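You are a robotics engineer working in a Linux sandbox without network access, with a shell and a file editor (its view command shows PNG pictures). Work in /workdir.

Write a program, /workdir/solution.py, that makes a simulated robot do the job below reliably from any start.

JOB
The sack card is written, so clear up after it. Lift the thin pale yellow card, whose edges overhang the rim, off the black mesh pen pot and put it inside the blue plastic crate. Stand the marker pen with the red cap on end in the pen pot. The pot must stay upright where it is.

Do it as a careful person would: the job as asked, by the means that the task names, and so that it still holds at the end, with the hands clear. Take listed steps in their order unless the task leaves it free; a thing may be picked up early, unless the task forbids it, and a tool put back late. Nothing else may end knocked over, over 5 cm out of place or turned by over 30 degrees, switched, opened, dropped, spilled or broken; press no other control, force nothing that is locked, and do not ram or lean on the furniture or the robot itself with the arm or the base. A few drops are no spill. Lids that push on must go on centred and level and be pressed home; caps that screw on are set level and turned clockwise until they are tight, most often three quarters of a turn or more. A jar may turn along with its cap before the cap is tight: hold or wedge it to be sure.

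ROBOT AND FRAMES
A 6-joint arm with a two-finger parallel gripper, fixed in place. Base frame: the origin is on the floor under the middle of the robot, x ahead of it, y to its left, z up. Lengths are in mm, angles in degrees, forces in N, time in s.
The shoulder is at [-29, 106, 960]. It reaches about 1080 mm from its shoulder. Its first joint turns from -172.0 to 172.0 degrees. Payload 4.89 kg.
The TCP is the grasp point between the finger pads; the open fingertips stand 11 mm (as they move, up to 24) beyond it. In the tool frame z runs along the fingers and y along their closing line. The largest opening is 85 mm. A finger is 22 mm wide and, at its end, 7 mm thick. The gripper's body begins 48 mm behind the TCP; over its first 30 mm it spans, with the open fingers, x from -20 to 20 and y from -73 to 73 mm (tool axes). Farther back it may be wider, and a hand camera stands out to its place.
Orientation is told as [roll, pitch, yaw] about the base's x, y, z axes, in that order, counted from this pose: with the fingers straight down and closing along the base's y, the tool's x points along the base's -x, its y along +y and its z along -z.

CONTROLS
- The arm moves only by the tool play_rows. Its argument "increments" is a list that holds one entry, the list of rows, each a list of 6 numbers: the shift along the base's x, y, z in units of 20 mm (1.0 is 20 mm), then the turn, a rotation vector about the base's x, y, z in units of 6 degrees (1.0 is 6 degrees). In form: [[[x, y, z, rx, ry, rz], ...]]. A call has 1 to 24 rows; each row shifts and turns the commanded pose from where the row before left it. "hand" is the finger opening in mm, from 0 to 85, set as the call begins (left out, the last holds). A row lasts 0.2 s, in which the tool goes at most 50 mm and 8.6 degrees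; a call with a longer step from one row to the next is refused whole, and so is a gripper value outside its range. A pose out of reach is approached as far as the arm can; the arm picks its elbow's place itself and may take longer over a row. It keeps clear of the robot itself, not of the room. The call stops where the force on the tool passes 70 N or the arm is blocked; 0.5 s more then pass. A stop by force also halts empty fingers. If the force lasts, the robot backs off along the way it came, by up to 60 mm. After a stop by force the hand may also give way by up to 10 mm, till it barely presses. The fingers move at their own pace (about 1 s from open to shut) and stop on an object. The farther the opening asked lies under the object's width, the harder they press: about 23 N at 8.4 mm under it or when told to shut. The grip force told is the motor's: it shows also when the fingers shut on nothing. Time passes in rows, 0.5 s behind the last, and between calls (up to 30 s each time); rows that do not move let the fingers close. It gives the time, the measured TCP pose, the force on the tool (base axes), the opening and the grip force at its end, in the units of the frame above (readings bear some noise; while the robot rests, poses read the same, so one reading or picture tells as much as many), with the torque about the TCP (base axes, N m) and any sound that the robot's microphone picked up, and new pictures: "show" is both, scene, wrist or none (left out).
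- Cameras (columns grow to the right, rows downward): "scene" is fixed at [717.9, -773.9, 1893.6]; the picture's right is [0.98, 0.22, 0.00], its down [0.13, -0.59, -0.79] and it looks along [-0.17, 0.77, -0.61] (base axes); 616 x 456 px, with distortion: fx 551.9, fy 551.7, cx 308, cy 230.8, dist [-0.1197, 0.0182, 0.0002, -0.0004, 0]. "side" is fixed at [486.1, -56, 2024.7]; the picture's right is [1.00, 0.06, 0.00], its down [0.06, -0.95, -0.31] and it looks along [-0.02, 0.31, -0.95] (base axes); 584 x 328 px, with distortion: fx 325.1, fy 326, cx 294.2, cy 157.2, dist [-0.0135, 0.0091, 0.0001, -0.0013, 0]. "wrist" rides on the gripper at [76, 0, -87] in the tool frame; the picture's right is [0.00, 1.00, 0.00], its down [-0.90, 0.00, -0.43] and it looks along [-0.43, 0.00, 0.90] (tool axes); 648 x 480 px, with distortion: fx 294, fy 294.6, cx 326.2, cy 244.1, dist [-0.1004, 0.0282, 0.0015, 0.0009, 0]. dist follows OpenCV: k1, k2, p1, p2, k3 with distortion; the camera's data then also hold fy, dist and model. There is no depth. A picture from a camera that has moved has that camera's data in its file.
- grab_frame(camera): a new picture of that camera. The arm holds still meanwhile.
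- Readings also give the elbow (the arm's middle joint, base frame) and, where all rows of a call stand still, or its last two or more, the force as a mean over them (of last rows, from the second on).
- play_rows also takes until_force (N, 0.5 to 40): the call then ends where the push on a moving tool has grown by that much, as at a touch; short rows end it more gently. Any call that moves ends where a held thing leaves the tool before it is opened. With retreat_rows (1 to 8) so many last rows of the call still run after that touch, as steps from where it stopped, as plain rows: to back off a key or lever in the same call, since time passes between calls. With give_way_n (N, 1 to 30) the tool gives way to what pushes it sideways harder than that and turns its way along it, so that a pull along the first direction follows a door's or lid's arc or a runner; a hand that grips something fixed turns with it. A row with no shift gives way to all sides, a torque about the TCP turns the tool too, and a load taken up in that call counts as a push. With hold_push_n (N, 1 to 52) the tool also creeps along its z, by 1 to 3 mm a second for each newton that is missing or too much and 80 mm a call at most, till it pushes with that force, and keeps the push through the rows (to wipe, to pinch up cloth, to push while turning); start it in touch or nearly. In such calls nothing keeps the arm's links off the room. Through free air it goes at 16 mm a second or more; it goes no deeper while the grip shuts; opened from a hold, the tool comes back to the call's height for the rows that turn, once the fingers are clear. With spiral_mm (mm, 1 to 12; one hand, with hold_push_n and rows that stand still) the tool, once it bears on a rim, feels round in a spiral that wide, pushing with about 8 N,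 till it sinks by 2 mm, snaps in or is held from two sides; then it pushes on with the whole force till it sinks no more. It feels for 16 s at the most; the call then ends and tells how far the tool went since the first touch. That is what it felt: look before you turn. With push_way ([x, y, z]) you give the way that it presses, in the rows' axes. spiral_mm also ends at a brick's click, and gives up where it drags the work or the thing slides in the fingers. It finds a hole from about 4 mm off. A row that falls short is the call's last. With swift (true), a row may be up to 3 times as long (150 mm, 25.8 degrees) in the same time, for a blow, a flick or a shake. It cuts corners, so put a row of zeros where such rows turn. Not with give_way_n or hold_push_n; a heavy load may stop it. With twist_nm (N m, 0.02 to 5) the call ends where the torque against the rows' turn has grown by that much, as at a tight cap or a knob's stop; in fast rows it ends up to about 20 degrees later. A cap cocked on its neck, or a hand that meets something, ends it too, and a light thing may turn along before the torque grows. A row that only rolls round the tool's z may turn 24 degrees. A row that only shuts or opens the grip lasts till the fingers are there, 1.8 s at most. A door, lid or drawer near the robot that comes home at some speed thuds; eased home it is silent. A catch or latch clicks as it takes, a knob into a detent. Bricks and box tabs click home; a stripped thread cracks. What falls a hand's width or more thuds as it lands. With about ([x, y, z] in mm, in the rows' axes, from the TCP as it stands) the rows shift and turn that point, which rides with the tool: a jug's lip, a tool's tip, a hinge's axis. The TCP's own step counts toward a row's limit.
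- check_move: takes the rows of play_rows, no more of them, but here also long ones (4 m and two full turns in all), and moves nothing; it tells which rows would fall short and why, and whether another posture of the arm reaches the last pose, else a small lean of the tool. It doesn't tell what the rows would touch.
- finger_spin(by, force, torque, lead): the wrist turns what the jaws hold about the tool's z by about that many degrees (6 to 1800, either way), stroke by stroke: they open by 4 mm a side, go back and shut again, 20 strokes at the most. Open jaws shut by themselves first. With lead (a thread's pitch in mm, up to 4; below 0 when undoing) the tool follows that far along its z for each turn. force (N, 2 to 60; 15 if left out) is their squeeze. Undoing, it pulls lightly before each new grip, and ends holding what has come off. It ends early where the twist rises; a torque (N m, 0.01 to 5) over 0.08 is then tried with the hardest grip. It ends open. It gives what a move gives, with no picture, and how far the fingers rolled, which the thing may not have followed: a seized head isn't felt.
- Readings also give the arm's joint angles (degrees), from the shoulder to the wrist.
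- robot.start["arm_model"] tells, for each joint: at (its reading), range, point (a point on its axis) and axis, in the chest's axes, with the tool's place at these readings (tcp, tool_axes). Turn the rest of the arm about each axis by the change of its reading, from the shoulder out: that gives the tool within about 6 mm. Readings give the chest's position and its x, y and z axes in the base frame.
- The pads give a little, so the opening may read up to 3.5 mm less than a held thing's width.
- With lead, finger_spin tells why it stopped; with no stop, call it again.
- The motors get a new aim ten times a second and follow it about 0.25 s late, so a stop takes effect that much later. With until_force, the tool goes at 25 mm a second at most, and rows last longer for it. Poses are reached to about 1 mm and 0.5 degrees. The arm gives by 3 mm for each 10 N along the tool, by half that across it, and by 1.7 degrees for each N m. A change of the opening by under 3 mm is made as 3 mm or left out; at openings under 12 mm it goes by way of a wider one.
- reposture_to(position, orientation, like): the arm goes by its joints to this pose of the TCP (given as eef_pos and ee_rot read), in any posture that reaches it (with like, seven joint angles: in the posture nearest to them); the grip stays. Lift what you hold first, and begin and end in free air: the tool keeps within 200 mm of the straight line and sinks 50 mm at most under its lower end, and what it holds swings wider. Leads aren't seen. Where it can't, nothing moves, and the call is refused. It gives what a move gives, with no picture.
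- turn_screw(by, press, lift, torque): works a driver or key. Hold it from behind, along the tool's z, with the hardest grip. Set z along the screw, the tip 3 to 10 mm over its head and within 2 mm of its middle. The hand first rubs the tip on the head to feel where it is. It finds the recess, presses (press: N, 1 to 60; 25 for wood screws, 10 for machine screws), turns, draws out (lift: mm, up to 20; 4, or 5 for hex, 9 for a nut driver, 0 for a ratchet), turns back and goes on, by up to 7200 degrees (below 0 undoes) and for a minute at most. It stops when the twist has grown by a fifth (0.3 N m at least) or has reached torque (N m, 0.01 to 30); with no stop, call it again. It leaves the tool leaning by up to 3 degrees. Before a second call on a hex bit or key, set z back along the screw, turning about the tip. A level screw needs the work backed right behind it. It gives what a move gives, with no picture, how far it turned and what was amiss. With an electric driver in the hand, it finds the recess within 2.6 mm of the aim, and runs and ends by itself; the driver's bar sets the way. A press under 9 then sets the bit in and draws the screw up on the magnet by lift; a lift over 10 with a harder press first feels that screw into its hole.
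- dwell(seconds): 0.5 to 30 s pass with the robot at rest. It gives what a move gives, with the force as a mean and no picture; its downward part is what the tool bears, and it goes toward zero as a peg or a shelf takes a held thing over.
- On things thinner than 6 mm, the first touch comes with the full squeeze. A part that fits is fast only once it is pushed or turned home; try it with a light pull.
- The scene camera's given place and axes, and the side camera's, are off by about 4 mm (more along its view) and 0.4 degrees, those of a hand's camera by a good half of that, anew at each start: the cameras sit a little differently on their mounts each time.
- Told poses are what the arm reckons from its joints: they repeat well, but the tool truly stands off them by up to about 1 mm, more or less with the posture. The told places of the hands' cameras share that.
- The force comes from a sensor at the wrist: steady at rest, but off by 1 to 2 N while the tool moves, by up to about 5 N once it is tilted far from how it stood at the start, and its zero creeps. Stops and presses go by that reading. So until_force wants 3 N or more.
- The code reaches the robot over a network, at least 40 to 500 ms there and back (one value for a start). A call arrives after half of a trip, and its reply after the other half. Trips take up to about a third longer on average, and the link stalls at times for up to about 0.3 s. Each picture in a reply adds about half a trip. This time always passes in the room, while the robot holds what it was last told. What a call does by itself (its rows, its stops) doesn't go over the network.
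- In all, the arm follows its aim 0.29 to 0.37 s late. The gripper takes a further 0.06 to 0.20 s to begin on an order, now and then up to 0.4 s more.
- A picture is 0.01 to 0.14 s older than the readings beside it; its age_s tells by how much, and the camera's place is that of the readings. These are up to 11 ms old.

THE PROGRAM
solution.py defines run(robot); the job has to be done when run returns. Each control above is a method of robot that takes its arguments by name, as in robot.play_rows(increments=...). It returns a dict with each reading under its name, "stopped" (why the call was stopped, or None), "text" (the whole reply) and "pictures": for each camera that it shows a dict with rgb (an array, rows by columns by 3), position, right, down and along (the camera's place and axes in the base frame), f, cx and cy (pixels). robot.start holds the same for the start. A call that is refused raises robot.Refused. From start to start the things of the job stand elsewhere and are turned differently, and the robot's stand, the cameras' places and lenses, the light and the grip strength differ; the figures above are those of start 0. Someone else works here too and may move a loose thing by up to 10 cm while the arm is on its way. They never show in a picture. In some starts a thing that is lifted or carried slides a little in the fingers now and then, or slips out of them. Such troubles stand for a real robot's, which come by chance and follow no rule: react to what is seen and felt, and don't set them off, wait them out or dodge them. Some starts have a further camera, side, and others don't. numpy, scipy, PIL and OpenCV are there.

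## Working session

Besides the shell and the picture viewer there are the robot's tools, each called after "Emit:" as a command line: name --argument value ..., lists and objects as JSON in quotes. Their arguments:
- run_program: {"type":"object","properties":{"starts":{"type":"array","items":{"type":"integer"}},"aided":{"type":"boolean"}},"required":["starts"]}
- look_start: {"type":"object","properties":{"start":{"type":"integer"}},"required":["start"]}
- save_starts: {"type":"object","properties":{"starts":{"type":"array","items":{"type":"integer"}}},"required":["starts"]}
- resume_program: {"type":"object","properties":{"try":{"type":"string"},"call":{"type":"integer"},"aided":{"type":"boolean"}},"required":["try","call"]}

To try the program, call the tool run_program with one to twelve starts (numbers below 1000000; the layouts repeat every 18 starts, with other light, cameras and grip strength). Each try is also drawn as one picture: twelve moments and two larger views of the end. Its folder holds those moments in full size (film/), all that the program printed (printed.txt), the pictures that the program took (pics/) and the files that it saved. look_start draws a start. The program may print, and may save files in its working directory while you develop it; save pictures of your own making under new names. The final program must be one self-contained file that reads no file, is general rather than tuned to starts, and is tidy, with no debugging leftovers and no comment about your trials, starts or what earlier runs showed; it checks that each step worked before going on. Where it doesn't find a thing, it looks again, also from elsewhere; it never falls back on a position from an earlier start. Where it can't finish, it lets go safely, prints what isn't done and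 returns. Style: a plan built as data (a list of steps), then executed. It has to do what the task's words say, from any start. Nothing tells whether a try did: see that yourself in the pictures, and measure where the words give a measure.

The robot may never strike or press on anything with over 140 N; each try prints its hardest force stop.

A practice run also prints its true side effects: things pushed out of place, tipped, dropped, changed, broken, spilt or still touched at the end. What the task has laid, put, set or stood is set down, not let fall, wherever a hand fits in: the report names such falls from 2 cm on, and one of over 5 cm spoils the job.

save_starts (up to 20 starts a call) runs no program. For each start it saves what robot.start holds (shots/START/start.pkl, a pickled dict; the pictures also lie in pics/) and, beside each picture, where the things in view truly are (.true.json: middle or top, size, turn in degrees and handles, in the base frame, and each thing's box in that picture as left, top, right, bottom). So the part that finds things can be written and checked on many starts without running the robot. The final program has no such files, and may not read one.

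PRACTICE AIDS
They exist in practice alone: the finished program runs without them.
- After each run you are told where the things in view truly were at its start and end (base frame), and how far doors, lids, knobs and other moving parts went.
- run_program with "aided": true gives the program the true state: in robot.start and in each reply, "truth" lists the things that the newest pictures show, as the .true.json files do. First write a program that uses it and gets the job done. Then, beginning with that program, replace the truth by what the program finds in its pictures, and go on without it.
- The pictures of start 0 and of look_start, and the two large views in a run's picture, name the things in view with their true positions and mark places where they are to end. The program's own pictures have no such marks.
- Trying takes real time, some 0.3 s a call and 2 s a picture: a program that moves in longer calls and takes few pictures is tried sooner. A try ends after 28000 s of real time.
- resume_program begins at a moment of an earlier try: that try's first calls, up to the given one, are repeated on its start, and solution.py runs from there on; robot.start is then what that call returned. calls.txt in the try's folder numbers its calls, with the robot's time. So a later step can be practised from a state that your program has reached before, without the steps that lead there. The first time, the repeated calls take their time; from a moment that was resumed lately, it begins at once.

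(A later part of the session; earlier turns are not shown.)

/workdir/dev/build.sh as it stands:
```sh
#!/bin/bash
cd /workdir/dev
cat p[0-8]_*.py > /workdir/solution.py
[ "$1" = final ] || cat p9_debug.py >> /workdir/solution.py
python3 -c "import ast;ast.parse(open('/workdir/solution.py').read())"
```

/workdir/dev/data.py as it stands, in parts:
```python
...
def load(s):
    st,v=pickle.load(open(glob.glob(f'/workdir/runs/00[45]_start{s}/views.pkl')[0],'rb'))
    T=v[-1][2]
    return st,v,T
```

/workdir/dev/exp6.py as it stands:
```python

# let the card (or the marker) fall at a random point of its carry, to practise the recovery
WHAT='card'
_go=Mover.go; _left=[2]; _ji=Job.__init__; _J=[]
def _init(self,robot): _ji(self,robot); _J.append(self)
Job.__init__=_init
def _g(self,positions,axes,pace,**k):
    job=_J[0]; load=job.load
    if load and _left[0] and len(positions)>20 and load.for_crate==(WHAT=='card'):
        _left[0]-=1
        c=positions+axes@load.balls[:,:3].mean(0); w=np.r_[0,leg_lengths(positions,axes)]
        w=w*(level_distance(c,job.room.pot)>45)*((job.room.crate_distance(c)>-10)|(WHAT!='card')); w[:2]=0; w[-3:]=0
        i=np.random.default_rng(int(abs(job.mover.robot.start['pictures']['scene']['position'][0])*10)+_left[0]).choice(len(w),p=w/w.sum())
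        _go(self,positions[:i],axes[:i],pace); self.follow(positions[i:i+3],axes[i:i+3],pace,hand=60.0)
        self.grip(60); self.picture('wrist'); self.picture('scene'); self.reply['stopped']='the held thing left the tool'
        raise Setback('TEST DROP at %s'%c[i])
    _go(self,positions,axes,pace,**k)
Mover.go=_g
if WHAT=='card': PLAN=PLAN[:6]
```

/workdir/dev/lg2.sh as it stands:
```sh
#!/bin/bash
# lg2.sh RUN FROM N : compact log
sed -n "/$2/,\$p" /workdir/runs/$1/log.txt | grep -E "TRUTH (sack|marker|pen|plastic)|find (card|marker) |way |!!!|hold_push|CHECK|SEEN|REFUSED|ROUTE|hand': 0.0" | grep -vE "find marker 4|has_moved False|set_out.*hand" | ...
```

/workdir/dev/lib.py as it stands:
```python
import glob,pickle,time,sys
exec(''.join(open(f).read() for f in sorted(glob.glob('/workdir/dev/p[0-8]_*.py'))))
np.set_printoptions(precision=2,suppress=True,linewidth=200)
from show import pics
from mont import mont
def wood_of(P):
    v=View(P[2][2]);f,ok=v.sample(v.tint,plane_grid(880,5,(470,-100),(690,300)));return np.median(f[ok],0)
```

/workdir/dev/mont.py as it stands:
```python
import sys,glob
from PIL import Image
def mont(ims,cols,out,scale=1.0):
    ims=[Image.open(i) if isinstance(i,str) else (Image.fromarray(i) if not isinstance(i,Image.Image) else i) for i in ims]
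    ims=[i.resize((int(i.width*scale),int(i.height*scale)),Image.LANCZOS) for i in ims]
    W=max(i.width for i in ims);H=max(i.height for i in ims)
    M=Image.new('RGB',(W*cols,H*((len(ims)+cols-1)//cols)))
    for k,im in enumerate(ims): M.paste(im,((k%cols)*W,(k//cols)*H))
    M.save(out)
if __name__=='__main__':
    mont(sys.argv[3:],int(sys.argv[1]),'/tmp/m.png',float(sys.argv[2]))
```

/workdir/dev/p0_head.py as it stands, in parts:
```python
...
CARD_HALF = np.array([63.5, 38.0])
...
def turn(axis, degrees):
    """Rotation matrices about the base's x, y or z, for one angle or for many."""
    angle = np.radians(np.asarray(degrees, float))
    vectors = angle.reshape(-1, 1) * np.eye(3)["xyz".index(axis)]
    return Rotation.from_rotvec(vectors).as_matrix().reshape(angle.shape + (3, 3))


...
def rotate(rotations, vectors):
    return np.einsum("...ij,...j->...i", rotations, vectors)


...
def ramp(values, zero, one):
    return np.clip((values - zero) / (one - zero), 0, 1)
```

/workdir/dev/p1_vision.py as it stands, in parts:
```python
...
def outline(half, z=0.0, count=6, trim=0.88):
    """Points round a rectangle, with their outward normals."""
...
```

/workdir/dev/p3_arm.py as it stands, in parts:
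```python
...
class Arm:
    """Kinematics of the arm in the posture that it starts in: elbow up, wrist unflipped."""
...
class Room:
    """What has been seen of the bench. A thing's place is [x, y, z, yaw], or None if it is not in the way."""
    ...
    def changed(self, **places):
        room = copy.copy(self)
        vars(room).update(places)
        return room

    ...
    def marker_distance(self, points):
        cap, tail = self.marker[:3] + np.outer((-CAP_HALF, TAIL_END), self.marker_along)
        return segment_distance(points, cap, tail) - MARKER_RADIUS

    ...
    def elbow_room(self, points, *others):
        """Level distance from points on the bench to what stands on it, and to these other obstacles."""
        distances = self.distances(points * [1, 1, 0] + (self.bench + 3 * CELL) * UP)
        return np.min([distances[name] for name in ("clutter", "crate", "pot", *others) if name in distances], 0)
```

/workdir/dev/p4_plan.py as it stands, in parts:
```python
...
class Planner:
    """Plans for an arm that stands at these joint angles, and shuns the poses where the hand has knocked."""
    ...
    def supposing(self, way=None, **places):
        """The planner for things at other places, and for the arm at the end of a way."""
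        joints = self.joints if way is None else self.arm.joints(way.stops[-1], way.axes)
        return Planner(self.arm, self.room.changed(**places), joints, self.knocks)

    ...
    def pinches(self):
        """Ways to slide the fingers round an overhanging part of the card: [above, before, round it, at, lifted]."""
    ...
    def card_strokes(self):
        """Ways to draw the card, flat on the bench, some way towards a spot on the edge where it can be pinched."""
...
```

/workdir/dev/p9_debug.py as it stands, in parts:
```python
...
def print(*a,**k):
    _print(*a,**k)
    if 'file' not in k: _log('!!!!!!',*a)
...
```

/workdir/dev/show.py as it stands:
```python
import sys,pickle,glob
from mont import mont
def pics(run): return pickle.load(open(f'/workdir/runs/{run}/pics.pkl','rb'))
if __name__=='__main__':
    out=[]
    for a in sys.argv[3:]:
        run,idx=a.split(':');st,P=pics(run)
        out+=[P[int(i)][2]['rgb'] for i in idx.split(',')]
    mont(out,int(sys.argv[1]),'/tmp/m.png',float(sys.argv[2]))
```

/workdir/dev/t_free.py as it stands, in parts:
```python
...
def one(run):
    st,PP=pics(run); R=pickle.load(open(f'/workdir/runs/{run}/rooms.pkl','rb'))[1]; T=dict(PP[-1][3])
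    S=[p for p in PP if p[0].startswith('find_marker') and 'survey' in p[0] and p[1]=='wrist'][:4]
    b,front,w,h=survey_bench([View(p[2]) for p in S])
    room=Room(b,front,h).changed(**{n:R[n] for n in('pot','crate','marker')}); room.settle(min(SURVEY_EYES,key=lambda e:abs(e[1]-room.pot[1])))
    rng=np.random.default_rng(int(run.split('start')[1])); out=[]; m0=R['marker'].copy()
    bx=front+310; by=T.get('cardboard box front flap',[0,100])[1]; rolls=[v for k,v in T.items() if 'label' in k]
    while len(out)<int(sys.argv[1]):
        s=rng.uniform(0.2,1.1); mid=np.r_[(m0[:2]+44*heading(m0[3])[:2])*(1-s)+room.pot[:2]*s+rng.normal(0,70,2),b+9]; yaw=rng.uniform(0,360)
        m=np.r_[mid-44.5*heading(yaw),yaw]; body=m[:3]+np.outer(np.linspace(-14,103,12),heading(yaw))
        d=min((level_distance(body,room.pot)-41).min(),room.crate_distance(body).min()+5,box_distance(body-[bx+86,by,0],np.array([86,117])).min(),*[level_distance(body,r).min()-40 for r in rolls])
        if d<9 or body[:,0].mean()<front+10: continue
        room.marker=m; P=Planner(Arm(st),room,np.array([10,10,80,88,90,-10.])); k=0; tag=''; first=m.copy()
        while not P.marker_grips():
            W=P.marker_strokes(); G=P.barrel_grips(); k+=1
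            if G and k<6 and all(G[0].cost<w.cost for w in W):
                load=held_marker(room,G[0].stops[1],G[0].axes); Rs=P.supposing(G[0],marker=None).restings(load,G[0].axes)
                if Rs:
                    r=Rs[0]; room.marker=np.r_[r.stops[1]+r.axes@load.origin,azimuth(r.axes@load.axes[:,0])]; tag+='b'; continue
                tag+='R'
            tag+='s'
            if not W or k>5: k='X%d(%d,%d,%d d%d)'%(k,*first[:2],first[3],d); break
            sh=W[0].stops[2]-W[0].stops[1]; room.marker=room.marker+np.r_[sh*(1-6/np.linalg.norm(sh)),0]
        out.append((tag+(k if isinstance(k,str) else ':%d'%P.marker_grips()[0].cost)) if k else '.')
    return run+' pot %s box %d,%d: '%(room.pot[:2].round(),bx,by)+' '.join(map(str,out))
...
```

Emit:
run_program --starts '[96,97,98,99,100,101,102,103,104,105,106,107]'

```text
start 96: the program ran to its end; ended at 252 s after 125 calls; force stops 0; side effects: none; picture: runs/028_start96/film.png
truly, at the start (base frame, mm): sack card middle [440.0, 453.0, 978.0], turned 107.0 degrees; plastic crate middle [626.0, 696.0, 965.0], turned -180.0 degrees; marker pen middle [512.0, 263.0, 889.0], turned 173.0 degrees; pen pot middle [440.0, 453.0, 929.0], turned 107.0 degrees; cardboard box front flap middle [692.0, 150.0, 1087.0], turned to 6.0 degrees (shut -90.0, open 60.0); cardboard box left flap middle [778.0, 267.0, 1083.0], turned to 7.0 degrees (shut -90.0, open 60.0); label roll middle [498.0, -23.0, 932.0], turned 0.0 degrees; cardboard box right flap middle [778.0, 34.0, 1083.0], turned to 5.0 degrees (shut -90.0, open 60.0)
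truly, at the end (base frame, mm): sack card middle [636.0, 698.0, 892.0], turned 97.0 degrees; plastic crate middle [626.0, 696.0, 965.0], turned -179.0 degrees; marker pen middle [442.0, 453.0, 951.0], turned 100.0 degrees; pen pot middle [440.0, 453.0, 929.0], turned 107.0 degrees
truly, parts that move: cardboard box front flap turns from -90 (shut) to 60 (open) degrees: 6 at the start, 6 to 6 on the way, 6 at the end; cardboard box left flap turns from -90 (shut) to 60 (open) degrees: 7 at the start, 7 to 7 on the way, 7 at the end; cardboard box right flap turns from -90 (shut) to 60 (open) degrees: 5 at the start, 5 to 5 on the way, 5 at the end; left supplies bench drawer slides from 0 (shut) to 385 (open) mm: 0 at the start, 0 to 0 on the way, 0 at the end; cardboard box back flap turns from -90 (shut) to 60 (open) degrees: 4 at the start, 4 to 4 on the way, 4 at the end
grip the marker and lift it: the marker is not seen at its place
Done: put the card inside the crate
Done: stand the marker in the pot

start 97: the program ran to its end; ended at 307 s after 180 calls; force stops 0; side effects: none; picture: runs/028_start97/film.png
truly, at the start (base frame, mm): sack card middle [500.0, 317.0, 978.0], turned 45.0 degrees; plastic crate middle [711.0, 617.0, 965.0], turned 92.0 degrees; marker pen middle [469.0, 114.0, 889.0], turned 98.0 degrees; pen pot middle [500.0, 317.0, 929.0], turned 45.0 degrees
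truly, at the end (base frame, mm): sack card middle [722.0, 697.0, 892.0], turned 44.0 degrees; plastic crate middle [711.0, 617.0, 965.0], turned 92.0 degrees; marker pen middle [500.0, 315.0, 951.0], turned 70.0 degrees; pen pot middle [500.0, 317.0, 929.0], turned 45.0 degrees; cardboard box front flap middle [742.0, 100.0, 1087.0], turned to 6.0 degrees (shut -90.0, open 60.0)
truly, parts that move: cardboard box front flap turns from -90 (shut) to 60 (open) degrees: 6 at the start, 6 to 6 on the way, 6 at the end; cardboard box left flap turns from -90 (shut) to 60 (open) degrees: 7 at the start, 7 to 7 on the way, 7 at the end; cardboard box right flap turns from -90 (shut) to 60 (open) degrees: 5 at the start, 5 to 5 on the way, 5 at the end; cardboard box back flap turns from -90 (shut) to 60 (open) degrees: 4 at the start, 4 to 4 on the way, 4 at the end
grip the marker and lift it: stopped in row 6: the held thing left the tool; the commanded pose is now the measured one
grip the marker and lift it: stopped in row 6: the held thing left the tool; the commanded pose is now the measured one
grip the marker and lift it: stopped in row 5: the held thing left the tool; the commanded pose is now the measured one
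Done: put the card inside the crate
Done: stand the marker in the pot

start 98: the program ran to its end; ended at 187 s after 94 calls; force stops 0; side effects: none; picture: runs/028_start98/film.png
truly, at the start (base frame, mm): sack card middle [527.0, 288.0, 978.0], turned -102.0 degrees; plastic crate middle [597.0, 640.0, 965.0], turned 132.0 degrees; marker pen middle [509.0, 154.0, 889.0], turned 19.0 degrees; pen pot middle [527.0, 288.0, 929.0], turned -102.0 degrees; cardboard box front flap middle [692.0, 150.0, 1087.0], turned to 6.0 degrees (shut -90.0, open 60.0); label roll middle [498.0, -129.0, 932.0], turned 0.0 degrees
truly, at the end (base frame, mm): sack card middle [643.0, 612.0, 892.0], turned -87.0 degrees; plastic crate middle [597.0, 640.0, 965.0], turned 132.0 degrees; marker pen middle [527.0, 287.0, 951.0], turned 6.0 degrees; pen pot middle [527.0, 288.0, 929.0], turned -102.0 degrees; cardboard box front flap middle [692.0, 150.0, 1087.0], turned to 6.0 degrees (shut -90.0, open 60.0); cardboard box left flap middle [778.0, 267.0, 1083.0], turned to 7.0 degrees (shut -90.0, open 60.0)
truly, parts that move: cardboard box front flap turns from -90 (shut) to 60 (open) degrees: 6 at the start, 6 to 6 on the way, 6 at the end; cardboard box left flap turns from -90 (shut) to 60 (open) degrees: 7 at the start, 7 to 7 on the way, 7 at the end; cardboard box right flap turns from -90 (shut) to 60 (open) degrees: 5 at the start, 5 to 5 on the way, 5 at the end; cardboard box back flap turns from -90 (shut) to 60 (open) degrees: 4 at the start, 4 to 4 on the way, 4 at the end; left supplies bench drawer slides from 0 (shut) to 385 (open) mm: 0 at the start, 0 to 0 on the way, 0 at the end; right supplies bench drawer slides from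 0 (shut) to 385 (open) mm: 0 at the start, 0 to 0 on the way, 0 at the end
Done: put the card inside the crate
Done: stand the marker in the pot

start 99: the program ran to its end; ended at 265 s after 122 calls; force stops 0; side effects: none; picture: runs/028_start99/film.png
truly, at the start (base frame, mm): sack card middle [551.0, 160.0, 978.0], turned 57.0 degrees; plastic crate middle [685.0, 573.0, 965.0], turned 4.0 degrees; marker pen middle [687.0, -67.0, 889.0], turned 74.0 degrees; pen pot middle [551.0, 160.0, 929.0], turned 57.0 degrees; label roll middle [598.0, -193.0, 932.0], turned 0.0 degrees; label roll middle [648.0, -303.0, 932.0], turned 0.0 degrees
truly, at the end (base frame, mm): sack card middle [697.0, 563.0, 892.0], turned 68.0 degrees; plastic crate middle [685.0, 573.0, 965.0], turned 4.0 degrees; marker pen middle [553.0, 158.0, 951.0], turned 97.0 degrees; pen pot middle [551.0, 160.0, 929.0], turned 57.0 degrees; cardboard box front flap middle [792.0, 100.0, 1087.0], turned to 6.0 degrees (shut -90.0, open 60.0); cardboard box left flap middle [878.0, 217.0, 1083.0], turned to 7.0 degrees (shut -90.0, open 60.0)
truly, parts that move: cardboard box front flap turns from -90 (shut) to 60 (open) degrees: 6 at the start, 6 to 6 on the way, 6 at the end; cardboard box left flap turns from -90 (shut) to 60 (open) degrees: 7 at the start, 7 to 7 on the way, 7 at the end; cardboard box right flap turns from -90 (shut) to 60 (open) degrees: 5 at the start, 5 to 5 on the way, 5 at the end; cardboard box back flap turns from -90 (shut) to 60 (open) degrees: 4 at the start, 4 to 4 on the way, 4 at the end; spray bottle trigger turns from 0 (shut) to 20 (open) degrees: -0 at the start, -0 to -0 on the way, -0 at the end
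grip the marker and lift it: the marker is not seen at its place
Done: put the card inside the crate
Done: stand the marker in the pot

start 100: the program ran to its end; ended at 202 s after 95 calls; force stops 0; side effects: none; picture: runs/028_start100/film.png
truly, at the start (base frame, mm): sack card middle [572.0, 202.0, 978.0], turned -95.0 degrees; plastic crate middle [565.0, 545.0, 965.0], turned -108.0 degrees; marker pen middle [601.0, -27.0, 889.0], turned -149.0 degrees; pen pot middle [572.0, 202.0, 929.0], turned -95.0 degrees; label roll middle [532.0, -150.0, 932.0], turned 0.0 degrees; label roll middle [582.0, -260.0, 932.0], turned 0.0 degrees; cardboard box front flap middle [692.0, 100.0, 1087.0], turned to 6.0 degrees (shut -90.0, open 60.0); cardboard box right flap middle [778.0, -16.0, 1083.0], turned to 5.0 degrees (shut -90.0, open 60.0)
truly, at the end (base frame, mm): sack card middle [605.0, 476.0, 892.0], turned -102.0 degrees; plastic crate middle [565.0, 545.0, 965.0], turned -108.0 degrees; marker pen middle [569.0, 201.0, 951.0], turned -11.0 degrees; pen pot middle [572.0, 202.0, 929.0], turned -95.0 degrees; cardboard box front flap middle [692.0, 100.0, 1087.0], turned to 6.0 degrees (shut -90.0, open 60.0); cardboard box left flap middle [778.0, 217.0, 1083.0], turned to 7.0 degrees (shut -90.0, open 60.0); cardboard box right flap middle [778.0, -16.0, 1083.0], turned to 5.0 degrees (shut -90.0, open 60.0); cardboard box middle [778.0, 100.0, 961.0], turned -90.0 degrees; cardboard box back flap middle [863.0, 100.0, 1088.0], turned to 4.0 degrees (shut -90.0, open 60.0)
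truly, parts that move: cardboard box front flap turns from -90 (shut) to 60 (open) degrees: 6 at the start, 6 to 6 on the way, 6 at the end; cardboard box right flap turns from -90 (shut) to 60 (open) degrees: 5 at the start, 5 to 5 on the way, 5 at the end; cardboard box left flap turns from -90 (shut) to 60 (open) degrees: 7 at the start, 7 to 7 on the way, 7 at the end; cardboard box back flap turns from -90 (shut) to 60 (open) degrees: 4 at the start, 4 to 4 on the way, 4 at the end; left supplies bench drawer slides from 0 (shut) to 385 (open) mm: 0 at the start, 0 to 0 on the way, 0 at the end; spray bottle trigger turns from 0 (shut) to 20 (open) degrees: -0 at the start, -0 to -0 on the way, -0 at the end; right supplies bench drawer slides from 0 (shut) to 385 (open) mm: 0 at the start, 0 to 0 on the way, 0 at the end
Done: put the card inside the crate
Done: stand the marker in the pot

start 101: the program ran to its end; ended at 183 s after 93 calls; force stops 0; side effects: none; picture: runs/028_start101/film.png
truly, at the start (base frame, mm): sack card middle [614.0, 29.0, 978.0], turned 106.0 degrees; plastic crate middle [808.0, 664.0, 965.0], turned -12.0 degrees; marker pen middle [458.0, 61.0, 889.0], turned 84.0 degrees; pen pot middle [614.0, 29.0, 929.0], turned 106.0 degrees
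truly, at the end (base frame, mm): sack card middle [809.0, 651.0, 892.0], turned 102.0 degrees; plastic crate middle [808.0, 664.0, 965.0], turned -12.0 degrees; marker pen middle [615.0, 28.0, 951.0], turned 21.0 degrees; pen pot middle [614.0, 29.0, 929.0], turned 106.0 degrees; cardboard box front flap middle [742.0, 100.0, 1087.0], turned to 6.0 degrees (shut -90.0, open 60.0); cardboard box left flap middle [828.0, 217.0, 1083.0], turned to 7.0 degrees (shut -90.0, open 60.0); cardboard box right flap middle [828.0, -16.0, 1083.0], turned to 5.0 degrees (shut -90.0, open 60.0); label roll middle [499.0, -150.0, 932.0], turned 0.0 degrees; cardboard box middle [828.0, 100.0, 961.0], turned -90.0 degrees; cardboard box back flap middle [913.0, 100.0, 1088.0], turned to 4.0 degrees (shut -90.0, open 60.0); label roll middle [549.0, -260.0, 932.0], turned 0.0 degrees
truly, parts that move: cardboard box front flap turns from -90 (shut) to 60 (open) degrees: 6 at the start, 6 to 6 on the way, 6 at the end; cardboard box left flap turns from -90 (shut) to 60 (open) degrees: 7 at the start, 7 to 7 on the way, 7 at the end; cardboard box right flap turns from -90 (shut) to 60 (open) degrees: 5 at the start, 5 to 5 on the way, 5 at the end; cardboard box back flap turns from -90 (shut) to 60 (open) degrees: 4 at the start, 4 to 4 on the way, 4 at the end; spray bottle trigger turns from 0 (shut) to 20 (open) degrees: -0 at the start, -0 to -0 on the way, -0 at the end; light switch rocker turns from -7 (shut) to 7 (open) degrees: 7 at the start, 7 to 7 on the way, 7 at the end
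Done: put the card inside the crate
Done: stand the marker in the pot

start 102: the program ran to its end; ended at 178 s after 90 calls; force stops 0; side effects: none; picture: runs/028_start102/film.png
truly, at the start (base frame, mm): sack card middle [534.0, 244.0, 978.0], turned 169.0 degrees; plastic crate middle [648.0, 696.0, 965.0], turned -158.0 degrees; marker pen middle [644.0, 27.0, 889.0], turned 174.0 degrees; pen pot middle [534.0, 244.0, 929.0], turned 169.0 degrees
truly, at the end (base frame, mm): sack card middle [612.0, 694.0, 892.0], turned -176.0 degrees; plastic crate middle [648.0, 696.0, 965.0], turned -158.0 degrees; marker pen middle [542.0, 231.0, 949.0], turned -59.0 degrees; pen pot middle [534.0, 244.0, 929.0], turned 169.0 degrees; cardboard box front flap middle [742.0, 150.0, 1087.0], turned to 6.0 degrees (shut -90.0, open 60.0); cardboard box left flap middle [828.0, 267.0, 1083.0], turned to 7.0 degrees (shut -90.0, open 60.0)
truly, parts that move: cardboard box front flap turns from -90 (shut) to 60 (open) degrees: 6 at the start, 6 to 6 on the way, 6 at the end; cardboard box left flap turns from -90 (shut) to 60 (open) degrees: 7 at the start, 7 to 7 on the way, 7 at the end; cardboard box right flap turns from -90 (shut) to 60 (open) degrees: 5 at the start, 5 to 5 on the way, 5 at the end; cardboard box back flap turns from -90 (shut) to 60 (open) degrees: 4 at the start, 4 to 4 on the way, 4 at the end; spray bottle trigger turns from 0 (shut) to 20 (open) degrees: -0 at the start, -0 to -0 on the way, -0 at the end
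lay the card down: stopped in row 4: the held thing left the tool; the commanded pose is now the measured one
Done: put the card inside the crate
Done: stand the marker in the pot

start 103: the program ran to its end; ended at 359 s after 188 calls; force stops 0; side effects: none; picture: runs/028_start103/film.png
truly, at the start (base frame, mm): sack card middle [618.0, 133.0, 978.0], turned 91.0 degrees; plastic crate middle [610.0, 652.0, 965.0], turned 117.0 degrees; marker pen middle [507.0, 275.0, 889.0], turned -6.0 degrees; pen pot middle [618.0, 133.0, 929.0], turned 91.0 degrees
truly, at the end (base frame, mm): sack card middle [623.0, 600.0, 892.0], turned 70.0 degrees; plastic crate middle [610.0, 652.0, 965.0], turned 117.0 degrees; marker pen middle [621.0, 132.0, 951.0], turned 11.0 degrees; pen pot middle [618.0, 133.0, 929.0], turned 91.0 degrees; cardboard box front flap middle [692.0, 150.0, 1087.0], turned to 6.0 degrees (shut -90.0, open 60.0); cardboard box left flap middle [778.0, 267.0, 1083.0], turned to 7.0 degrees (shut -90.0, open 60.0); cardboard box right flap middle [778.0, 34.0, 1083.0], turned to 5.0 degrees (shut -90.0, open 60.0); cardboard box back flap middle [863.0, 150.0, 1088.0], turned to 4.0 degrees (shut -90.0, open 60.0); cardboard box middle [778.0, 150.0, 961.0], turned -90.0 degrees; label roll middle [498.0, -60.0, 932.0], turned 0.0 degrees; label roll middle [548.0, -170.0, 932.0], turned 0.0 degrees
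truly, parts that move: cardboard box front flap turns from -90 (shut) to 60 (open) degrees: 6 at the start, 6 to 6 on the way, 6 at the end; cardboard box left flap turns from -90 (shut) to 60 (open) degrees: 7 at the start, 7 to 7 on the way, 7 at the end; cardboard box right flap turns from -90 (shut) to 60 (open) degrees: 5 at the start, 5 to 5 on the way, 5 at the end; cardboard box back flap turns from -90 (shut) to 60 (open) degrees: 4 at the start, 4 to 4 on the way, 4 at the end; spray bottle trigger turns from 0 (shut) to 20 (open) degrees: -0 at the start, -0 to -0 on the way, -0 at the end
lay the card down: stopped in row 9: the held thing left the tool; the commanded pose is now the measured one
stand the marker on the pot's floor: stopped in row 8: the held thing left the tool; the commanded pose is now the measured one
make sure that the cap can be reached: the marker is not seen at its place
make sure that the cap can be reached: stopped in row 5: the held thing left the tool; the commanded pose is now the measured one
Done: put the card inside the crate
Done: stand the marker in the pot

start 104: the program ran to its end; ended at 187 s after 93 calls; force stops 0; side effects: none; picture: runs/028_start104/film.png
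truly, at the start (base frame, mm): sack card middle [549.0, 372.0, 978.0], turned 178.0 degrees; plastic crate middle [774.0, 669.0, 965.0], turned -6.0 degrees; marker pen middle [612.0, 179.0, 889.0], turned -54.0 degrees; pen pot middle [549.0, 372.0, 929.0], turned 178.0 degrees
truly, at the end (base frame, mm): sack card middle [781.0, 678.0, 892.0], turned 122.0 degrees; plastic crate middle [774.0, 669.0, 965.0], turned -6.0 degrees; marker pen middle [549.0, 367.0, 951.0], turned -4.0 degrees; pen pot middle [549.0, 372.0, 929.0], turned 178.0 degrees
truly, parts that move: cardboard box front flap turns from -90 (shut) to 60 (open) degrees: 6 at the start, 6 to 6 on the way, 6 at the end; cardboard box left flap turns from -90 (shut) to 60 (open) degrees: 7 at the start, 7 to 7 on the way, 7 at the end; cardboard box right flap turns from -90 (shut) to 60 (open) degrees: 5 at the start, 5 to 5 on the way, 5 at the end; cardboard box back flap turns from -90 (shut) to 60 (open) degrees: 4 at the start, 4 to 4 on the way, 4 at the end
Done: put the card inside the crate
Done: stand the marker in the pot

start 105: the program ran to its end; ended at 195 s after 95 calls; force stops 0; side effects: none; picture: runs/028_start105/film.png
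truly, at the start (base frame, mm): sack card middle [484.0, 142.0, 978.0], turned 66.0 degrees; plastic crate middle [567.0, 551.0, 965.0], turned -121.0 degrees; marker pen middle [596.0, 62.0, 889.0], turned -116.0 degrees; pen pot middle [484.0, 142.0, 929.0], turned 66.0 degrees; cardboard box front flap middle [692.0, 150.0, 1087.0], turned to 6.0 degrees (shut -90.0, open 60.0)
truly, at the end (base frame, mm): sack card middle [574.0, 497.0, 892.0], turned 54.0 degrees; plastic crate middle [567.0, 551.0, 965.0], turned -121.0 degrees; marker pen middle [487.0, 141.0, 951.0], turned -20.0 degrees; pen pot middle [484.0, 142.0, 929.0], turned 66.0 degrees; cardboard box front flap middle [692.0, 150.0, 1087.0], turned to 6.0 degrees (shut -90.0, open 60.0); cardboard box left flap middle [778.0, 267.0, 1083.0], turned to 7.0 degrees (shut -90.0, open 60.0); cardboard box right flap middle [778.0, 34.0, 1083.0], turned to 5.0 degrees (shut -90.0, open 60.0); label roll middle [498.0, -187.0, 932.0], turned 0.0 degrees
truly, parts that move: cardboard box front flap turns from -90 (shut) to 60 (open) degrees: 6 at the start, 6 to 6 on the way, 6 at the end; cardboard box left flap turns from -90 (shut) to 60 (open) degrees: 7 at the start, 7 to 7 on the way, 7 at the end; cardboard box right flap turns from -90 (shut) to 60 (open) degrees: 5 at the start, 5 to 5 on the way, 5 at the end; cardboard box back flap turns from -90 (shut) to 60 (open) degrees: 4 at the start, 4 to 4 on the way, 4 at the end; spray bottle trigger turns from 0 (shut) to 20 (open) degrees: -0 at the start, -0 to -0 on the way, -0 at the end
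Done: put the card inside the crate
Done: stand the marker in the pot

start 106: the program ran to its end; ended at 185 s after 96 calls; force stops 0; side effects: none; picture: runs/028_start106/film.png
truly, at the start (base frame, mm): sack card middle [525.0, 303.0, 978.0], turned 21.0 degrees; plastic crate middle [654.0, 594.0, 965.0], turned 86.0 degrees; marker pen middle [567.0, 144.0, 889.0], turned 82.0 degrees; pen pot middle [525.0, 303.0, 929.0], turned 21.0 degrees; cardboard box front flap middle [692.0, 150.0, 1087.0], turned to 6.0 degrees (shut -90.0, open 60.0)
truly, at the end (base frame, mm): sack card middle [633.0, 622.0, 892.0], turned 43.0 degrees; plastic crate middle [654.0, 594.0, 965.0], turned 86.0 degrees; marker pen middle [530.0, 308.0, 951.0], turned 52.0 degrees; pen pot middle [525.0, 303.0, 929.0], turned 21.0 degrees; cardboard box front flap middle [692.0, 150.0, 1087.0], turned to 6.0 degrees (shut -90.0, open 60.0); cardboard box left flap middle [778.0, 267.0, 1083.0], turned to 7.0 degrees (shut -90.0, open 60.0)
truly, parts that move: cardboard box front flap turns from -90 (shut) to 60 (open) degrees: 6 at the start, 6 to 6 on the way, 6 at the end; cardboard box left flap turns from -90 (shut) to 60 (open) degrees: 7 at the start, 7 to 7 on the way, 7 at the end; cardboard box right flap turns from -90 (shut) to 60 (open) degrees: 5 at the start, 5 to 5 on the way, 5 at the end; cardboard box back flap turns from -90 (shut) to 60 (open) degrees: 4 at the start, 4 to 4 on the way, 4 at the end; left supplies bench drawer slides from 0 (shut) to 385 (open) mm: 0 at the start, 0 to 0 on the way, 0 at the end; spray bottle trigger turns from 0 (shut) to 20 (open) degrees: -0 at the start, -0 to -0 on the way, -0 at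 the end
Done: put the card inside the crate
Done: stand the marker in the pot

start 107: the program ran to its end; ended at 195 s after 97 calls; force stops 0; side effects: none; picture: runs/028_start107/film.png
truly, at the start (base frame, mm): sack card middle [626.0, -64.0, 978.0], turned 26.0 degrees; plastic crate middle [589.0, 521.0, 965.0], turned 80.0 degrees; marker pen middle [476.0, -71.0, 889.0], turned 24.0 degrees; pen pot middle [626.0, -64.0, 929.0], turned 26.0 degrees
truly, at the end (base frame, mm): sack card middle [604.0, 500.0, 892.0], turned 103.0 degrees; plastic crate middle [589.0, 521.0, 965.0], turned 80.0 degrees; marker pen middle [616.0, -65.0, 951.0], turned 16.0 degrees; pen pot middle [626.0, -64.0, 929.0], turned 26.0 degrees; cardboard box front flap middle [742.0, 50.0, 1087.0], turned to 6.0 degrees (shut -90.0, open 60.0); cardboard box right flap middle [828.0, -66.0, 1083.0], turned to 5.0 degrees (shut -90.0, open 60.0); cardboard box left flap middle [828.0, 167.0, 1083.0], turned to 7.0 degrees (shut -90.0, open 60.0); label roll middle [548.0, -239.0, 932.0], turned 0.0 degrees; cardboard box middle [828.0, 50.0, 961.0], turned -90.0 degrees; cardboard box back flap middle [913.0, 50.0, 1088.0], turned to 4.0 degrees (shut -90.0, open 60.0)
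truly, parts that move: cardboard box front flap turns from -90 (shut) to 60 (open) degrees: 6 at the start, 6 to 6 on the way, 6 at the end; cardboard box left flap turns from -90 (shut) to 60 (open) degrees: 7 at the start, 7 to 7 on the way, 7 at the end; cardboard box right flap turns from -90 (shut) to 60 (open) degrees: 5 at the start, 5 to 5 on the way, 5 at the end; cardboard box back flap turns from -90 (shut) to 60 (open) degrees: 4 at the start, 4 to 4 on the way, 4 at the end; spray bottle trigger turns from 0 (shut) to 20 (open) degrees: -0 at the start, -0 to -0 on the way, -0 at the end
Done: put the card inside the crate
Done: stand the marker in the pot
```

```bash
cd /workdir/dev; for d in ../runs/02[048]*; do ls $d/pics 2>/dev/null | grep -c side; done | paste -sd' '; ./lg2.sh 028_start103 "lay the card" 60 | grep -E "find |way |!!!|card_area" | cut -c1-110 | head -24; ./build.sh; cat exp6.py >> ../solution.py
```

```text
20 10 14 10 10 12 14 10 10 10 10 12 10 10 12 10 24 12 10 12 12 12 10 10 10 10 10 16 10 10 10 10 12 16 10 12
 way lay the card down #0 of 199 cost 8.5 az -19 dip 64
!!!!!! lay the card down: row 9: the held thing left the tool
 CHECK card_area 3015.0 
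 find marker 1 [551.7 271.1 889.4 173.2] score 1.00 mid [507.5 276.4 889.4]
 way grip the marker #0 of 2 cost 7.0 az 173 dip 80
!!!!!! stand the marker on the pots floor: row 8: the held thing left the tool
 find marker 1 [689.8 287.9 889.4 190. ] score 0.92 mid [646. 280.2 889.4]
 way grip the marker #0 of 172 cost 0.9 az -170 dip 90
!!!!!! make sure that the cap can be reached: the marker is not seen at its place
 find marker 1 [690. 288.3 889.4 189.8] score 0.93 mid [646.2 280.7 889.4]
 way grip the marker #0 of 173 cost 0.8 az -170 dip 89
!!!!!! make sure that the cap can be reached: row 5: the held thing left the tool
 find marker 1 [688.2 287.1 889.4 189.2] score 0.90 mid [644.3 280. 889.4]
 way grip the marker #0 of 184 cost 0.8 az -170 dip 90
 way lay the marker in the open #0 of 162 cost 2.7 az 134 dip 90
 find marker 1 [560.8 282.1 889.4 218.2] score 0.97 mid [525.8 254.6 889.4]
 way grip the marker #0 of 2 cost 3.6 az -141 dip 69
 way stand the marker in the pot #0 of 74 cost 3.4 az 6 dip 19
!!!!!! Done: put the card inside the crate
!!!!!! Done: stand the marker in the pot
```

Emit:
run_program --starts '[0,2,8,12,14,15]' --aided true

```text
start 0: the program ran to its end; ended at 567 s after 294 calls; force stops 0; side effects: sack card was dropped, not set down; picture: runs/029_start0/film.png
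truly, at the start (base frame, mm): sack card middle [538.0, 237.0, 978.0], turned 67.0 degrees; plastic crate middle [649.0, 490.0, 965.0], turned -180.0 degrees; marker pen middle [507.0, -21.0, 889.0], turned 121.0 degrees; pen pot middle [538.0, 237.0, 929.0], turned 67.0 degrees
truly, at the end (base frame, mm): sack card middle [552.0, 114.0, 880.0], turned 76.0 degrees; plastic crate middle [649.0, 490.0, 965.0], turned -180.0 degrees; marker pen middle [507.0, -21.0, 889.0], turned 121.0 degrees; pen pot middle [538.0, 237.0, 929.0], turned 67.0 degrees; cardboard box front flap middle [742.0, 100.0, 1087.0], turned to 6.0 degrees (shut -90.0, open 60.0); cardboard box left flap middle [828.0, 217.0, 1083.0], turned to 7.0 degrees (shut -90.0, open 60.0); cardboard box right flap middle [828.0, -16.0, 1083.0], turned to 5.0 degrees (shut -90.0, open 60.0); cardboard box middle [828.0, 100.0, 961.0], turned -90.0 degrees; label roll middle [497.0, -150.0, 932.0], turned 0.0 degrees; cardboard box back flap middle [913.0, 100.0, 1088.0], turned to 4.0 degrees (shut -90.0, open 60.0); label roll middle [547.0, -260.0, 932.0], turned 0.0 degrees; sponge middle [778.0, -220.0, 896.0]
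truly, parts that move: cardboard box front flap turns from -90 (shut) to 60 (open) degrees: 6 at the start, 6 to 6 on the way, 6 at the end; cardboard box left flap turns from -90 (shut) to 60 (open) degrees: 7 at the start, 7 to 7 on the way, 7 at the end; cardboard box right flap turns from -90 (shut) to 60 (open) degrees: 5 at the start, 5 to 5 on the way, 5 at the end; cardboard box back flap turns from -90 (shut) to 60 (open) degrees: 4 at the start, 4 to 4 on the way, 4 at the end; left supplies bench drawer slides from 0 (shut) to 385 (open) mm: 0 at the start, 0 to 0 on the way, 0 at the end; spray bottle trigger turns from 0 (shut) to 20 (open) degrees: -0 at the start, -0 to -0 on the way, -0 at the end
lay the card down: TEST DROP at [ 609.1  344.  1207.7]
lay the card down: TEST DROP at [ 617.5  240.4 1230. ]
make sure that the card overhangs: there is no room to draw the card to the bench's edge
make sure that the card overhangs: there is no room to draw the card to the bench's edge
make sure that the card overhangs: there is no room to draw the card to the bench's edge
make sure that the card overhangs: there is no room to draw the card to the bench's edge
NOT done: put the card inside the crate

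start 2: the program ran to its end; ended at 436 s after 204 calls; force stops 0; side effects: none; picture: runs/029_start2/film.png
truly, at the start (base frame, mm): sack card middle [498.0, 329.0, 978.0], turned -172.0 degrees; plastic crate middle [692.0, 702.0, 965.0], turned -180.0 degrees; marker pen middle [609.0, 191.0, 889.0], turned 22.0 degrees; pen pot middle [498.0, 329.0, 929.0], turned -172.0 degrees
truly, at the end (base frame, mm): sack card middle [679.0, 732.0, 892.0], turned -78.0 degrees; plastic crate middle [692.0, 702.0, 965.0], turned -180.0 degrees; marker pen middle [609.0, 191.0, 889.0], turned 22.0 degrees; pen pot middle [498.0, 329.0, 929.0], turned -172.0 degrees; cardboard box left flap middle [828.0, 267.0, 1083.0], turned to 7.0 degrees (shut -90.0, open 60.0)
truly, parts that move: cardboard box front flap turns from -90 (shut) to 60 (open) degrees: 6 at the start, 6 to 6 on the way, 6 at the end; cardboard box left flap turns from -90 (shut) to 60 (open) degrees: 7 at the start, 7 to 7 on the way, 7 at the end; cardboard box right flap turns from -90 (shut) to 60 (open) degrees: 5 at the start, 5 to 5 on the way, 5 at the end; cardboard box back flap turns from -90 (shut) to 60 (open) degrees: 4 at the start, 4 to 4 on the way, 4 at the end; left supplies bench drawer slides from 0 (shut) to 385 (open) mm: 0 at the start, 0 to 0 on the way, 0 at the end
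lay the card down: TEST DROP at [ 608.7  457.5 1149.5]
lay the card down: TEST DROP at [ 639.3  469.3 1160.6]
Done: put the card inside the crate

start 8: the program ran to its end; ended at 368 s after 169 calls; force stops 0; side effects: none; picture: runs/029_start8/film.png
truly, at the start (base frame, mm): sack card middle [527.0, 288.0, 978.0], turned -102.0 degrees; plastic crate middle [597.0, 640.0, 965.0], turned 132.0 degrees; marker pen middle [509.0, 154.0, 889.0], turned 19.0 degrees; pen pot middle [527.0, 288.0, 929.0], turned -102.0 degrees; cardboard box front flap middle [692.0, 150.0, 1087.0], turned to 6.0 degrees (shut -90.0, open 60.0); label roll middle [498.0, -129.0, 932.0], turned 0.0 degrees; cardboard box right flap middle [778.0, 34.0, 1083.0], turned to 5.0 degrees (shut -90.0, open 60.0); label roll middle [548.0, -239.0, 932.0], turned 0.0 degrees
truly, at the end (base frame, mm): sack card middle [648.0, 614.0, 892.0], turned -88.0 degrees; plastic crate middle [597.0, 640.0, 965.0], turned 132.0 degrees; marker pen middle [509.0, 154.0, 889.0], turned 19.0 degrees; pen pot middle [527.0, 288.0, 929.0], turned -102.0 degrees; cardboard box left flap middle [778.0, 267.0, 1083.0], turned to 7.0 degrees (shut -90.0, open 60.0)
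truly, parts that move: cardboard box front flap turns from -90 (shut) to 60 (open) degrees: 6 at the start, 6 to 6 on the way, 6 at the end; cardboard box right flap turns from -90 (shut) to 60 (open) degrees: 5 at the start, 5 to 5 on the way, 5 at the end; cardboard box left flap turns from -90 (shut) to 60 (open) degrees: 7 at the start, 7 to 7 on the way, 7 at the end; cardboard box back flap turns from -90 (shut) to 60 (open) degrees: 4 at the start, 4 to 4 on the way, 4 at the end; left supplies bench drawer slides from 0 (shut) to 385 (open) mm: 0 at the start, 0 to 0 on the way, 0 at the end
lay the card down: TEST DROP at [ 608.4  419.7 1134.8]
lay the card down: TEST DROP at [ 517.   499.5 1128.5]
Done: put the card inside the crate

start 12: the program ran to its end; ended at 384 s after 171 calls; force stops 0; side effects: none; picture: runs/029_start12/film.png
truly, at the start (base frame, mm): sack card middle [534.0, 244.0, 978.0], turned 169.0 degrees; plastic crate middle [648.0, 696.0, 965.0], turned -158.0 degrees; marker pen middle [644.0, 27.0, 889.0], turned 174.0 degrees; pen pot middle [534.0, 244.0, 929.0], turned 169.0 degrees; cardboard box front flap middle [742.0, 150.0, 1087.0], turned to 6.0 degrees (shut -90.0, open 60.0)
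truly, at the end (base frame, mm): sack card middle [637.0, 655.0, 892.0], turned -149.0 degrees; plastic crate middle [648.0, 696.0, 965.0], turned -158.0 degrees; marker pen middle [644.0, 27.0, 889.0], turned 174.0 degrees; pen pot middle [534.0, 244.0, 929.0], turned 169.0 degrees
truly, parts that move: cardboard box front flap turns from -90 (shut) to 60 (open) degrees: 6 at the start, 6 to 6 on the way, 6 at the end; cardboard box left flap turns from -90 (shut) to 60 (open) degrees: 7 at the start, 7 to 7 on the way, 7 at the end; cardboard box right flap turns from -90 (shut) to 60 (open) degrees: 5 at the start, 5 to 5 on the way, 5 at the end; cardboard box back flap turns from -90 (shut) to 60 (open) degrees: 4 at the start, 4 to 4 on the way, 4 at the end; left supplies bench drawer slides from 0 (shut) to 385 (open) mm: 0 at the start, 0 to 0 on the way, 0 at the end
lay the card down: TEST DROP at [ 534.5  419.  1161.8]
lay the card down: TEST DROP at [ 586.3  482.5 1237.5]
Done: put the card inside the crate

start 14: the program ran to its end; ended at 519 s after 330 calls; force stops 0; side effects: sack card on the floor; picture: runs/029_start14/film.png
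truly, at the start (base frame, mm): sack card middle [549.0, 372.0, 978.0], turned 178.0 degrees; plastic crate middle [774.0, 669.0, 965.0], turned -6.0 degrees; marker pen middle [612.0, 179.0, 889.0], turned -54.0 degrees; pen pot middle [549.0, 372.0, 929.0], turned 178.0 degrees
truly, at the end (base frame, mm): plastic crate middle [774.0, 669.0, 965.0], turned -6.0 degrees; marker pen middle [612.0, 179.0, 889.0], turned -54.0 degrees; pen pot middle [549.0, 372.0, 929.0], turned 178.0 degrees; cardboard box left flap middle [878.0, 217.0, 1083.0], turned to 7.0 degrees (shut -90.0, open 60.0)
truly, parts that move: cardboard box front flap turns from -90 (shut) to 60 (open) degrees: 6 at the start, 6 to 6 on the way, 6 at the end; cardboard box left flap turns from -90 (shut) to 60 (open) degrees: 7 at the start, 7 to 7 on the way, 7 at the end; cardboard box right flap turns from -90 (shut) to 60 (open) degrees: 5 at the start, 5 to 5 on the way, 5 at the end; cardboard box back flap turns from -90 (shut) to 60 (open) degrees: 4 at the start, 4 to 4 on the way, 4 at the end; spray bottle trigger turns from 0 (shut) to 20 (open) degrees: -0 at the start, -0 to -0 on the way, -0 at the end
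lay the card down: TEST DROP at [ 647.2  496.9 1132. ]
lay the card down: TEST DROP at [ 541.3  454.2 1085.5]
find the card: the card was not found
find the card: the card was not found
find the card: the card was not found
find the card: the card was not found
NOT done: put the card inside the crate

start 15: the program ran to its end; ended at 405 s after 213 calls; force stops 0; side effects: none; picture: runs/029_start15/film.png
truly, at the start (base frame, mm): sack card middle [484.0, 142.0, 978.0], turned 66.0 degrees; plastic crate middle [567.0, 551.0, 965.0], turned -121.0 degrees; marker pen middle [596.0, 62.0, 889.0], turned -116.0 degrees; pen pot middle [484.0, 142.0, 929.0], turned 66.0 degrees; cardboard box front flap middle [692.0, 150.0, 1087.0], turned to 6.0 degrees (shut -90.0, open 60.0)
truly, at the end (base frame, mm): sack card middle [585.0, 608.0, 892.0], turned -84.0 degrees; plastic crate middle [567.0, 551.0, 965.0], turned -121.0 degrees; marker pen middle [596.0, 62.0, 889.0], turned -116.0 degrees; pen pot middle [484.0, 142.0, 929.0], turned 66.0 degrees; cardboard box left flap middle [778.0, 267.0, 1083.0], turned to 7.0 degrees (shut -90.0, open 60.0); cardboard box front flap middle [692.0, 150.0, 1087.0], turned to 6.0 degrees (shut -90.0, open 60.0)
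truly, parts that move: cardboard box front flap turns from -90 (shut) to 60 (open) degrees: 6 at the start, 6 to 6 on the way, 6 at the end; cardboard box left flap turns from -90 (shut) to 60 (open) degrees: 7 at the start, 7 to 7 on the way, 7 at the end; cardboard box right flap turns from -90 (shut) to 60 (open) degrees: 5 at the start, 5 to 5 on the way, 5 at the end; cardboard box back flap turns from -90 (shut) to 60 (open) degrees: 4 at the start, 4 to 4 on the way, 4 at the end; left supplies bench drawer slides from 0 (shut) to 385 (open) mm: 0 at the start, 0 to 0 on the way, 0 at the end
lay the card down: TEST DROP at [ 518.  261. 1130.]
lay the card down: TEST DROP at [ 522.1  259.8 1385. ]
Done: put the card inside the crate
```

```bash
cd /workdir/dev; for s in 14 0; do echo == $s; tac ../runs/029_start$s/log.txt | sed "/TEST DROP/q" | tac | head -1;  awk '/TEST DROP/{n++} n>=1' ../runs/029_start$s/log.txt | grep -E "TRUTH sack|way (draw|pinch|lay)|!!!" | sed -E "s/ +/ /g; s/draw the card to the bench.s edge/draw/; s/TRUTH sack//" | awk '/ card \[/{l=$0;next}{if(l)print l; l=""; print}' | cut -c1-90 | tail -14 | head -11; done; grep -h -B8 -A3 "TEST DROP" ../runs/029_start14/log.txt | grep -E "TRUTH sack|pic" | tail -6 | cut -c1-90; python3 t_room.py 029_start0:2
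```

```text
== 14
!!!!!! lay the card down: TEST DROP at [ 541.3  454.2 1085.5]
!!!!!! lay the card down: TEST DROP at [ 647.2 496.9 1132. ]
 way pinch the card #1 of 12 cost 15.8 az -59 dip 19
  card [580. 188. 0. -91. 0.]
!!!!!! lay the card down: TEST DROP at [ 541.3 454.2 1085.5]
!!!!!! find the card: the card was not found
!!!!!! find the card: the card was not found
!!!!!! find the card: the card was not found
!!!!!! find the card: the card was not found
!!!!!! NOT done: put the card inside the crate
== 0
!!!!!! lay the card down: TEST DROP at [ 617.5  240.4 1230. ]
 way draw #0 of 45 cost 2.2 az 0 dip 90
  card [474. 130. 880. 0. 0.]
 way pinch the card #2 of 17 cost 15.7 az -84 dip 28
  card [606. 187. 880. 75. 0.]
!!!!!! lay the card down: TEST DROP at [ 617.5 240.4 1230. ]
 way draw #0 of 45 cost 3.9 az 84 dip 55
  card [604. 131. 880. 75. 0.]
 way draw #0 of 45 cost 1.3 az 0 dip 90
  card [552. 114. 880. 76. 0.]
!!!!!! make sure that the card overhangs: there is no room to draw
!!!!!! make sure that the card overhangs: there is no room to draw
      TRUTH sack card [ 542.  453. 1080.   16.   24.]
      TRUTH sack card [581. 255.  65. -90.  80.]
      TRUTH sack card [580. 188.   0. -91.   0.]
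      pic 27 wrist lay_card:1407/_set_out:1615
      pic 28 scene lay_card:1407/_set_out:1615
      pic 29 wrist find_card:1348/card_in_crate:1339
```

View /tmp/m.png

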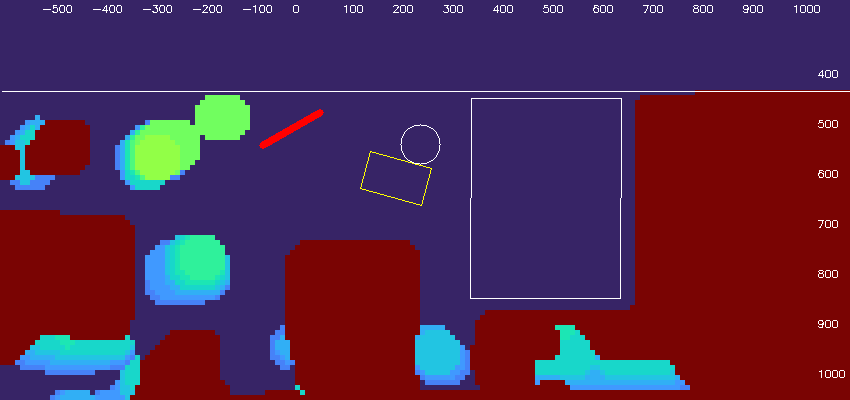

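```bash
cd /workdir/dev; cat > t_c0.py <<'EOF'
from lib import *
run='029_start0'; st,PP=pics(run); RR=pickle.load(open(f'/workdir/runs/{run}/rooms.pkl','rb'))
for k in (2,3):
    R=RR[k]; room=Room(R['bench'],R['front'],R['heights']).changed(**{n:R[n] for n in('pot','crate','marker','card')})
    P=Planner(Arm(st),room,np.array([10,10,80,88,90,-10.])); card=room.card; print(k,card,room.front,room.marker,len(P.card_strokes()))
    rim = rotate(turn("z", card[3]), outline(CARD_HALF, count=5, trim=1)[0]); edge_x = room.front + max(12, rim[:, 0].max() - 45)
    o=[]
    for y in range(60,290,10):
        p=np.array([edge_x,y,card[2]]); t=300*ramp(room.elbow_room(p+rim).min(),25,-5)**4+4+30*ramp(room.marker_distance(p+rim).min(),30,0)
        W=P.supposing(card=np.r_[p,card[3]]).pinches(); o.append('%d:t%d n%d'%(y,t,len(W)))
    print(edge_x,*o)
EOF
python3 t_c0.py
```

```text
2 [603.44 187.53 880.14  74.43] 428.0 [481.5   17.19 889.14 299.87] 42
440.0 60:t29 n329 70:t32 n349 80:t33 n363 90:t27 n376 100:t26 n393 110:t29 n418 120:t25 n449 130:t17 n482 140:t8 n514 150:t10 n531 160:t36 n537 170:t84 n561 180:t126 n575 190:t129 n598 200:t88 n628 210:t39 n646 220:t26 n679 230:t17 n725 240:t8 n754 250:t4 n803 260:t12 n857 270:t65 n894 280:t230 n938
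3 [549.88 114.56 880.14  76.06] 428.0 [481.5   16.94 889.14 299.87] 0
440.0 60:t30 n276 70:t33 n299 80:t33 n312 90:t27 n326 100:t28 n345 110:t30 n372 120:t25 n402 130:t17 n437 140:t8 n471 150:t9 n490 160:t31 n501 170:t68 n520 180:t98 n544 190:t94 n576 200:t60 n607 210:t24 n627 220:t21 n663 230:t13 n706 240:t6 n738 250:t4 n789 260:t11 n842 270:t50 n884 280:t260 n920
```

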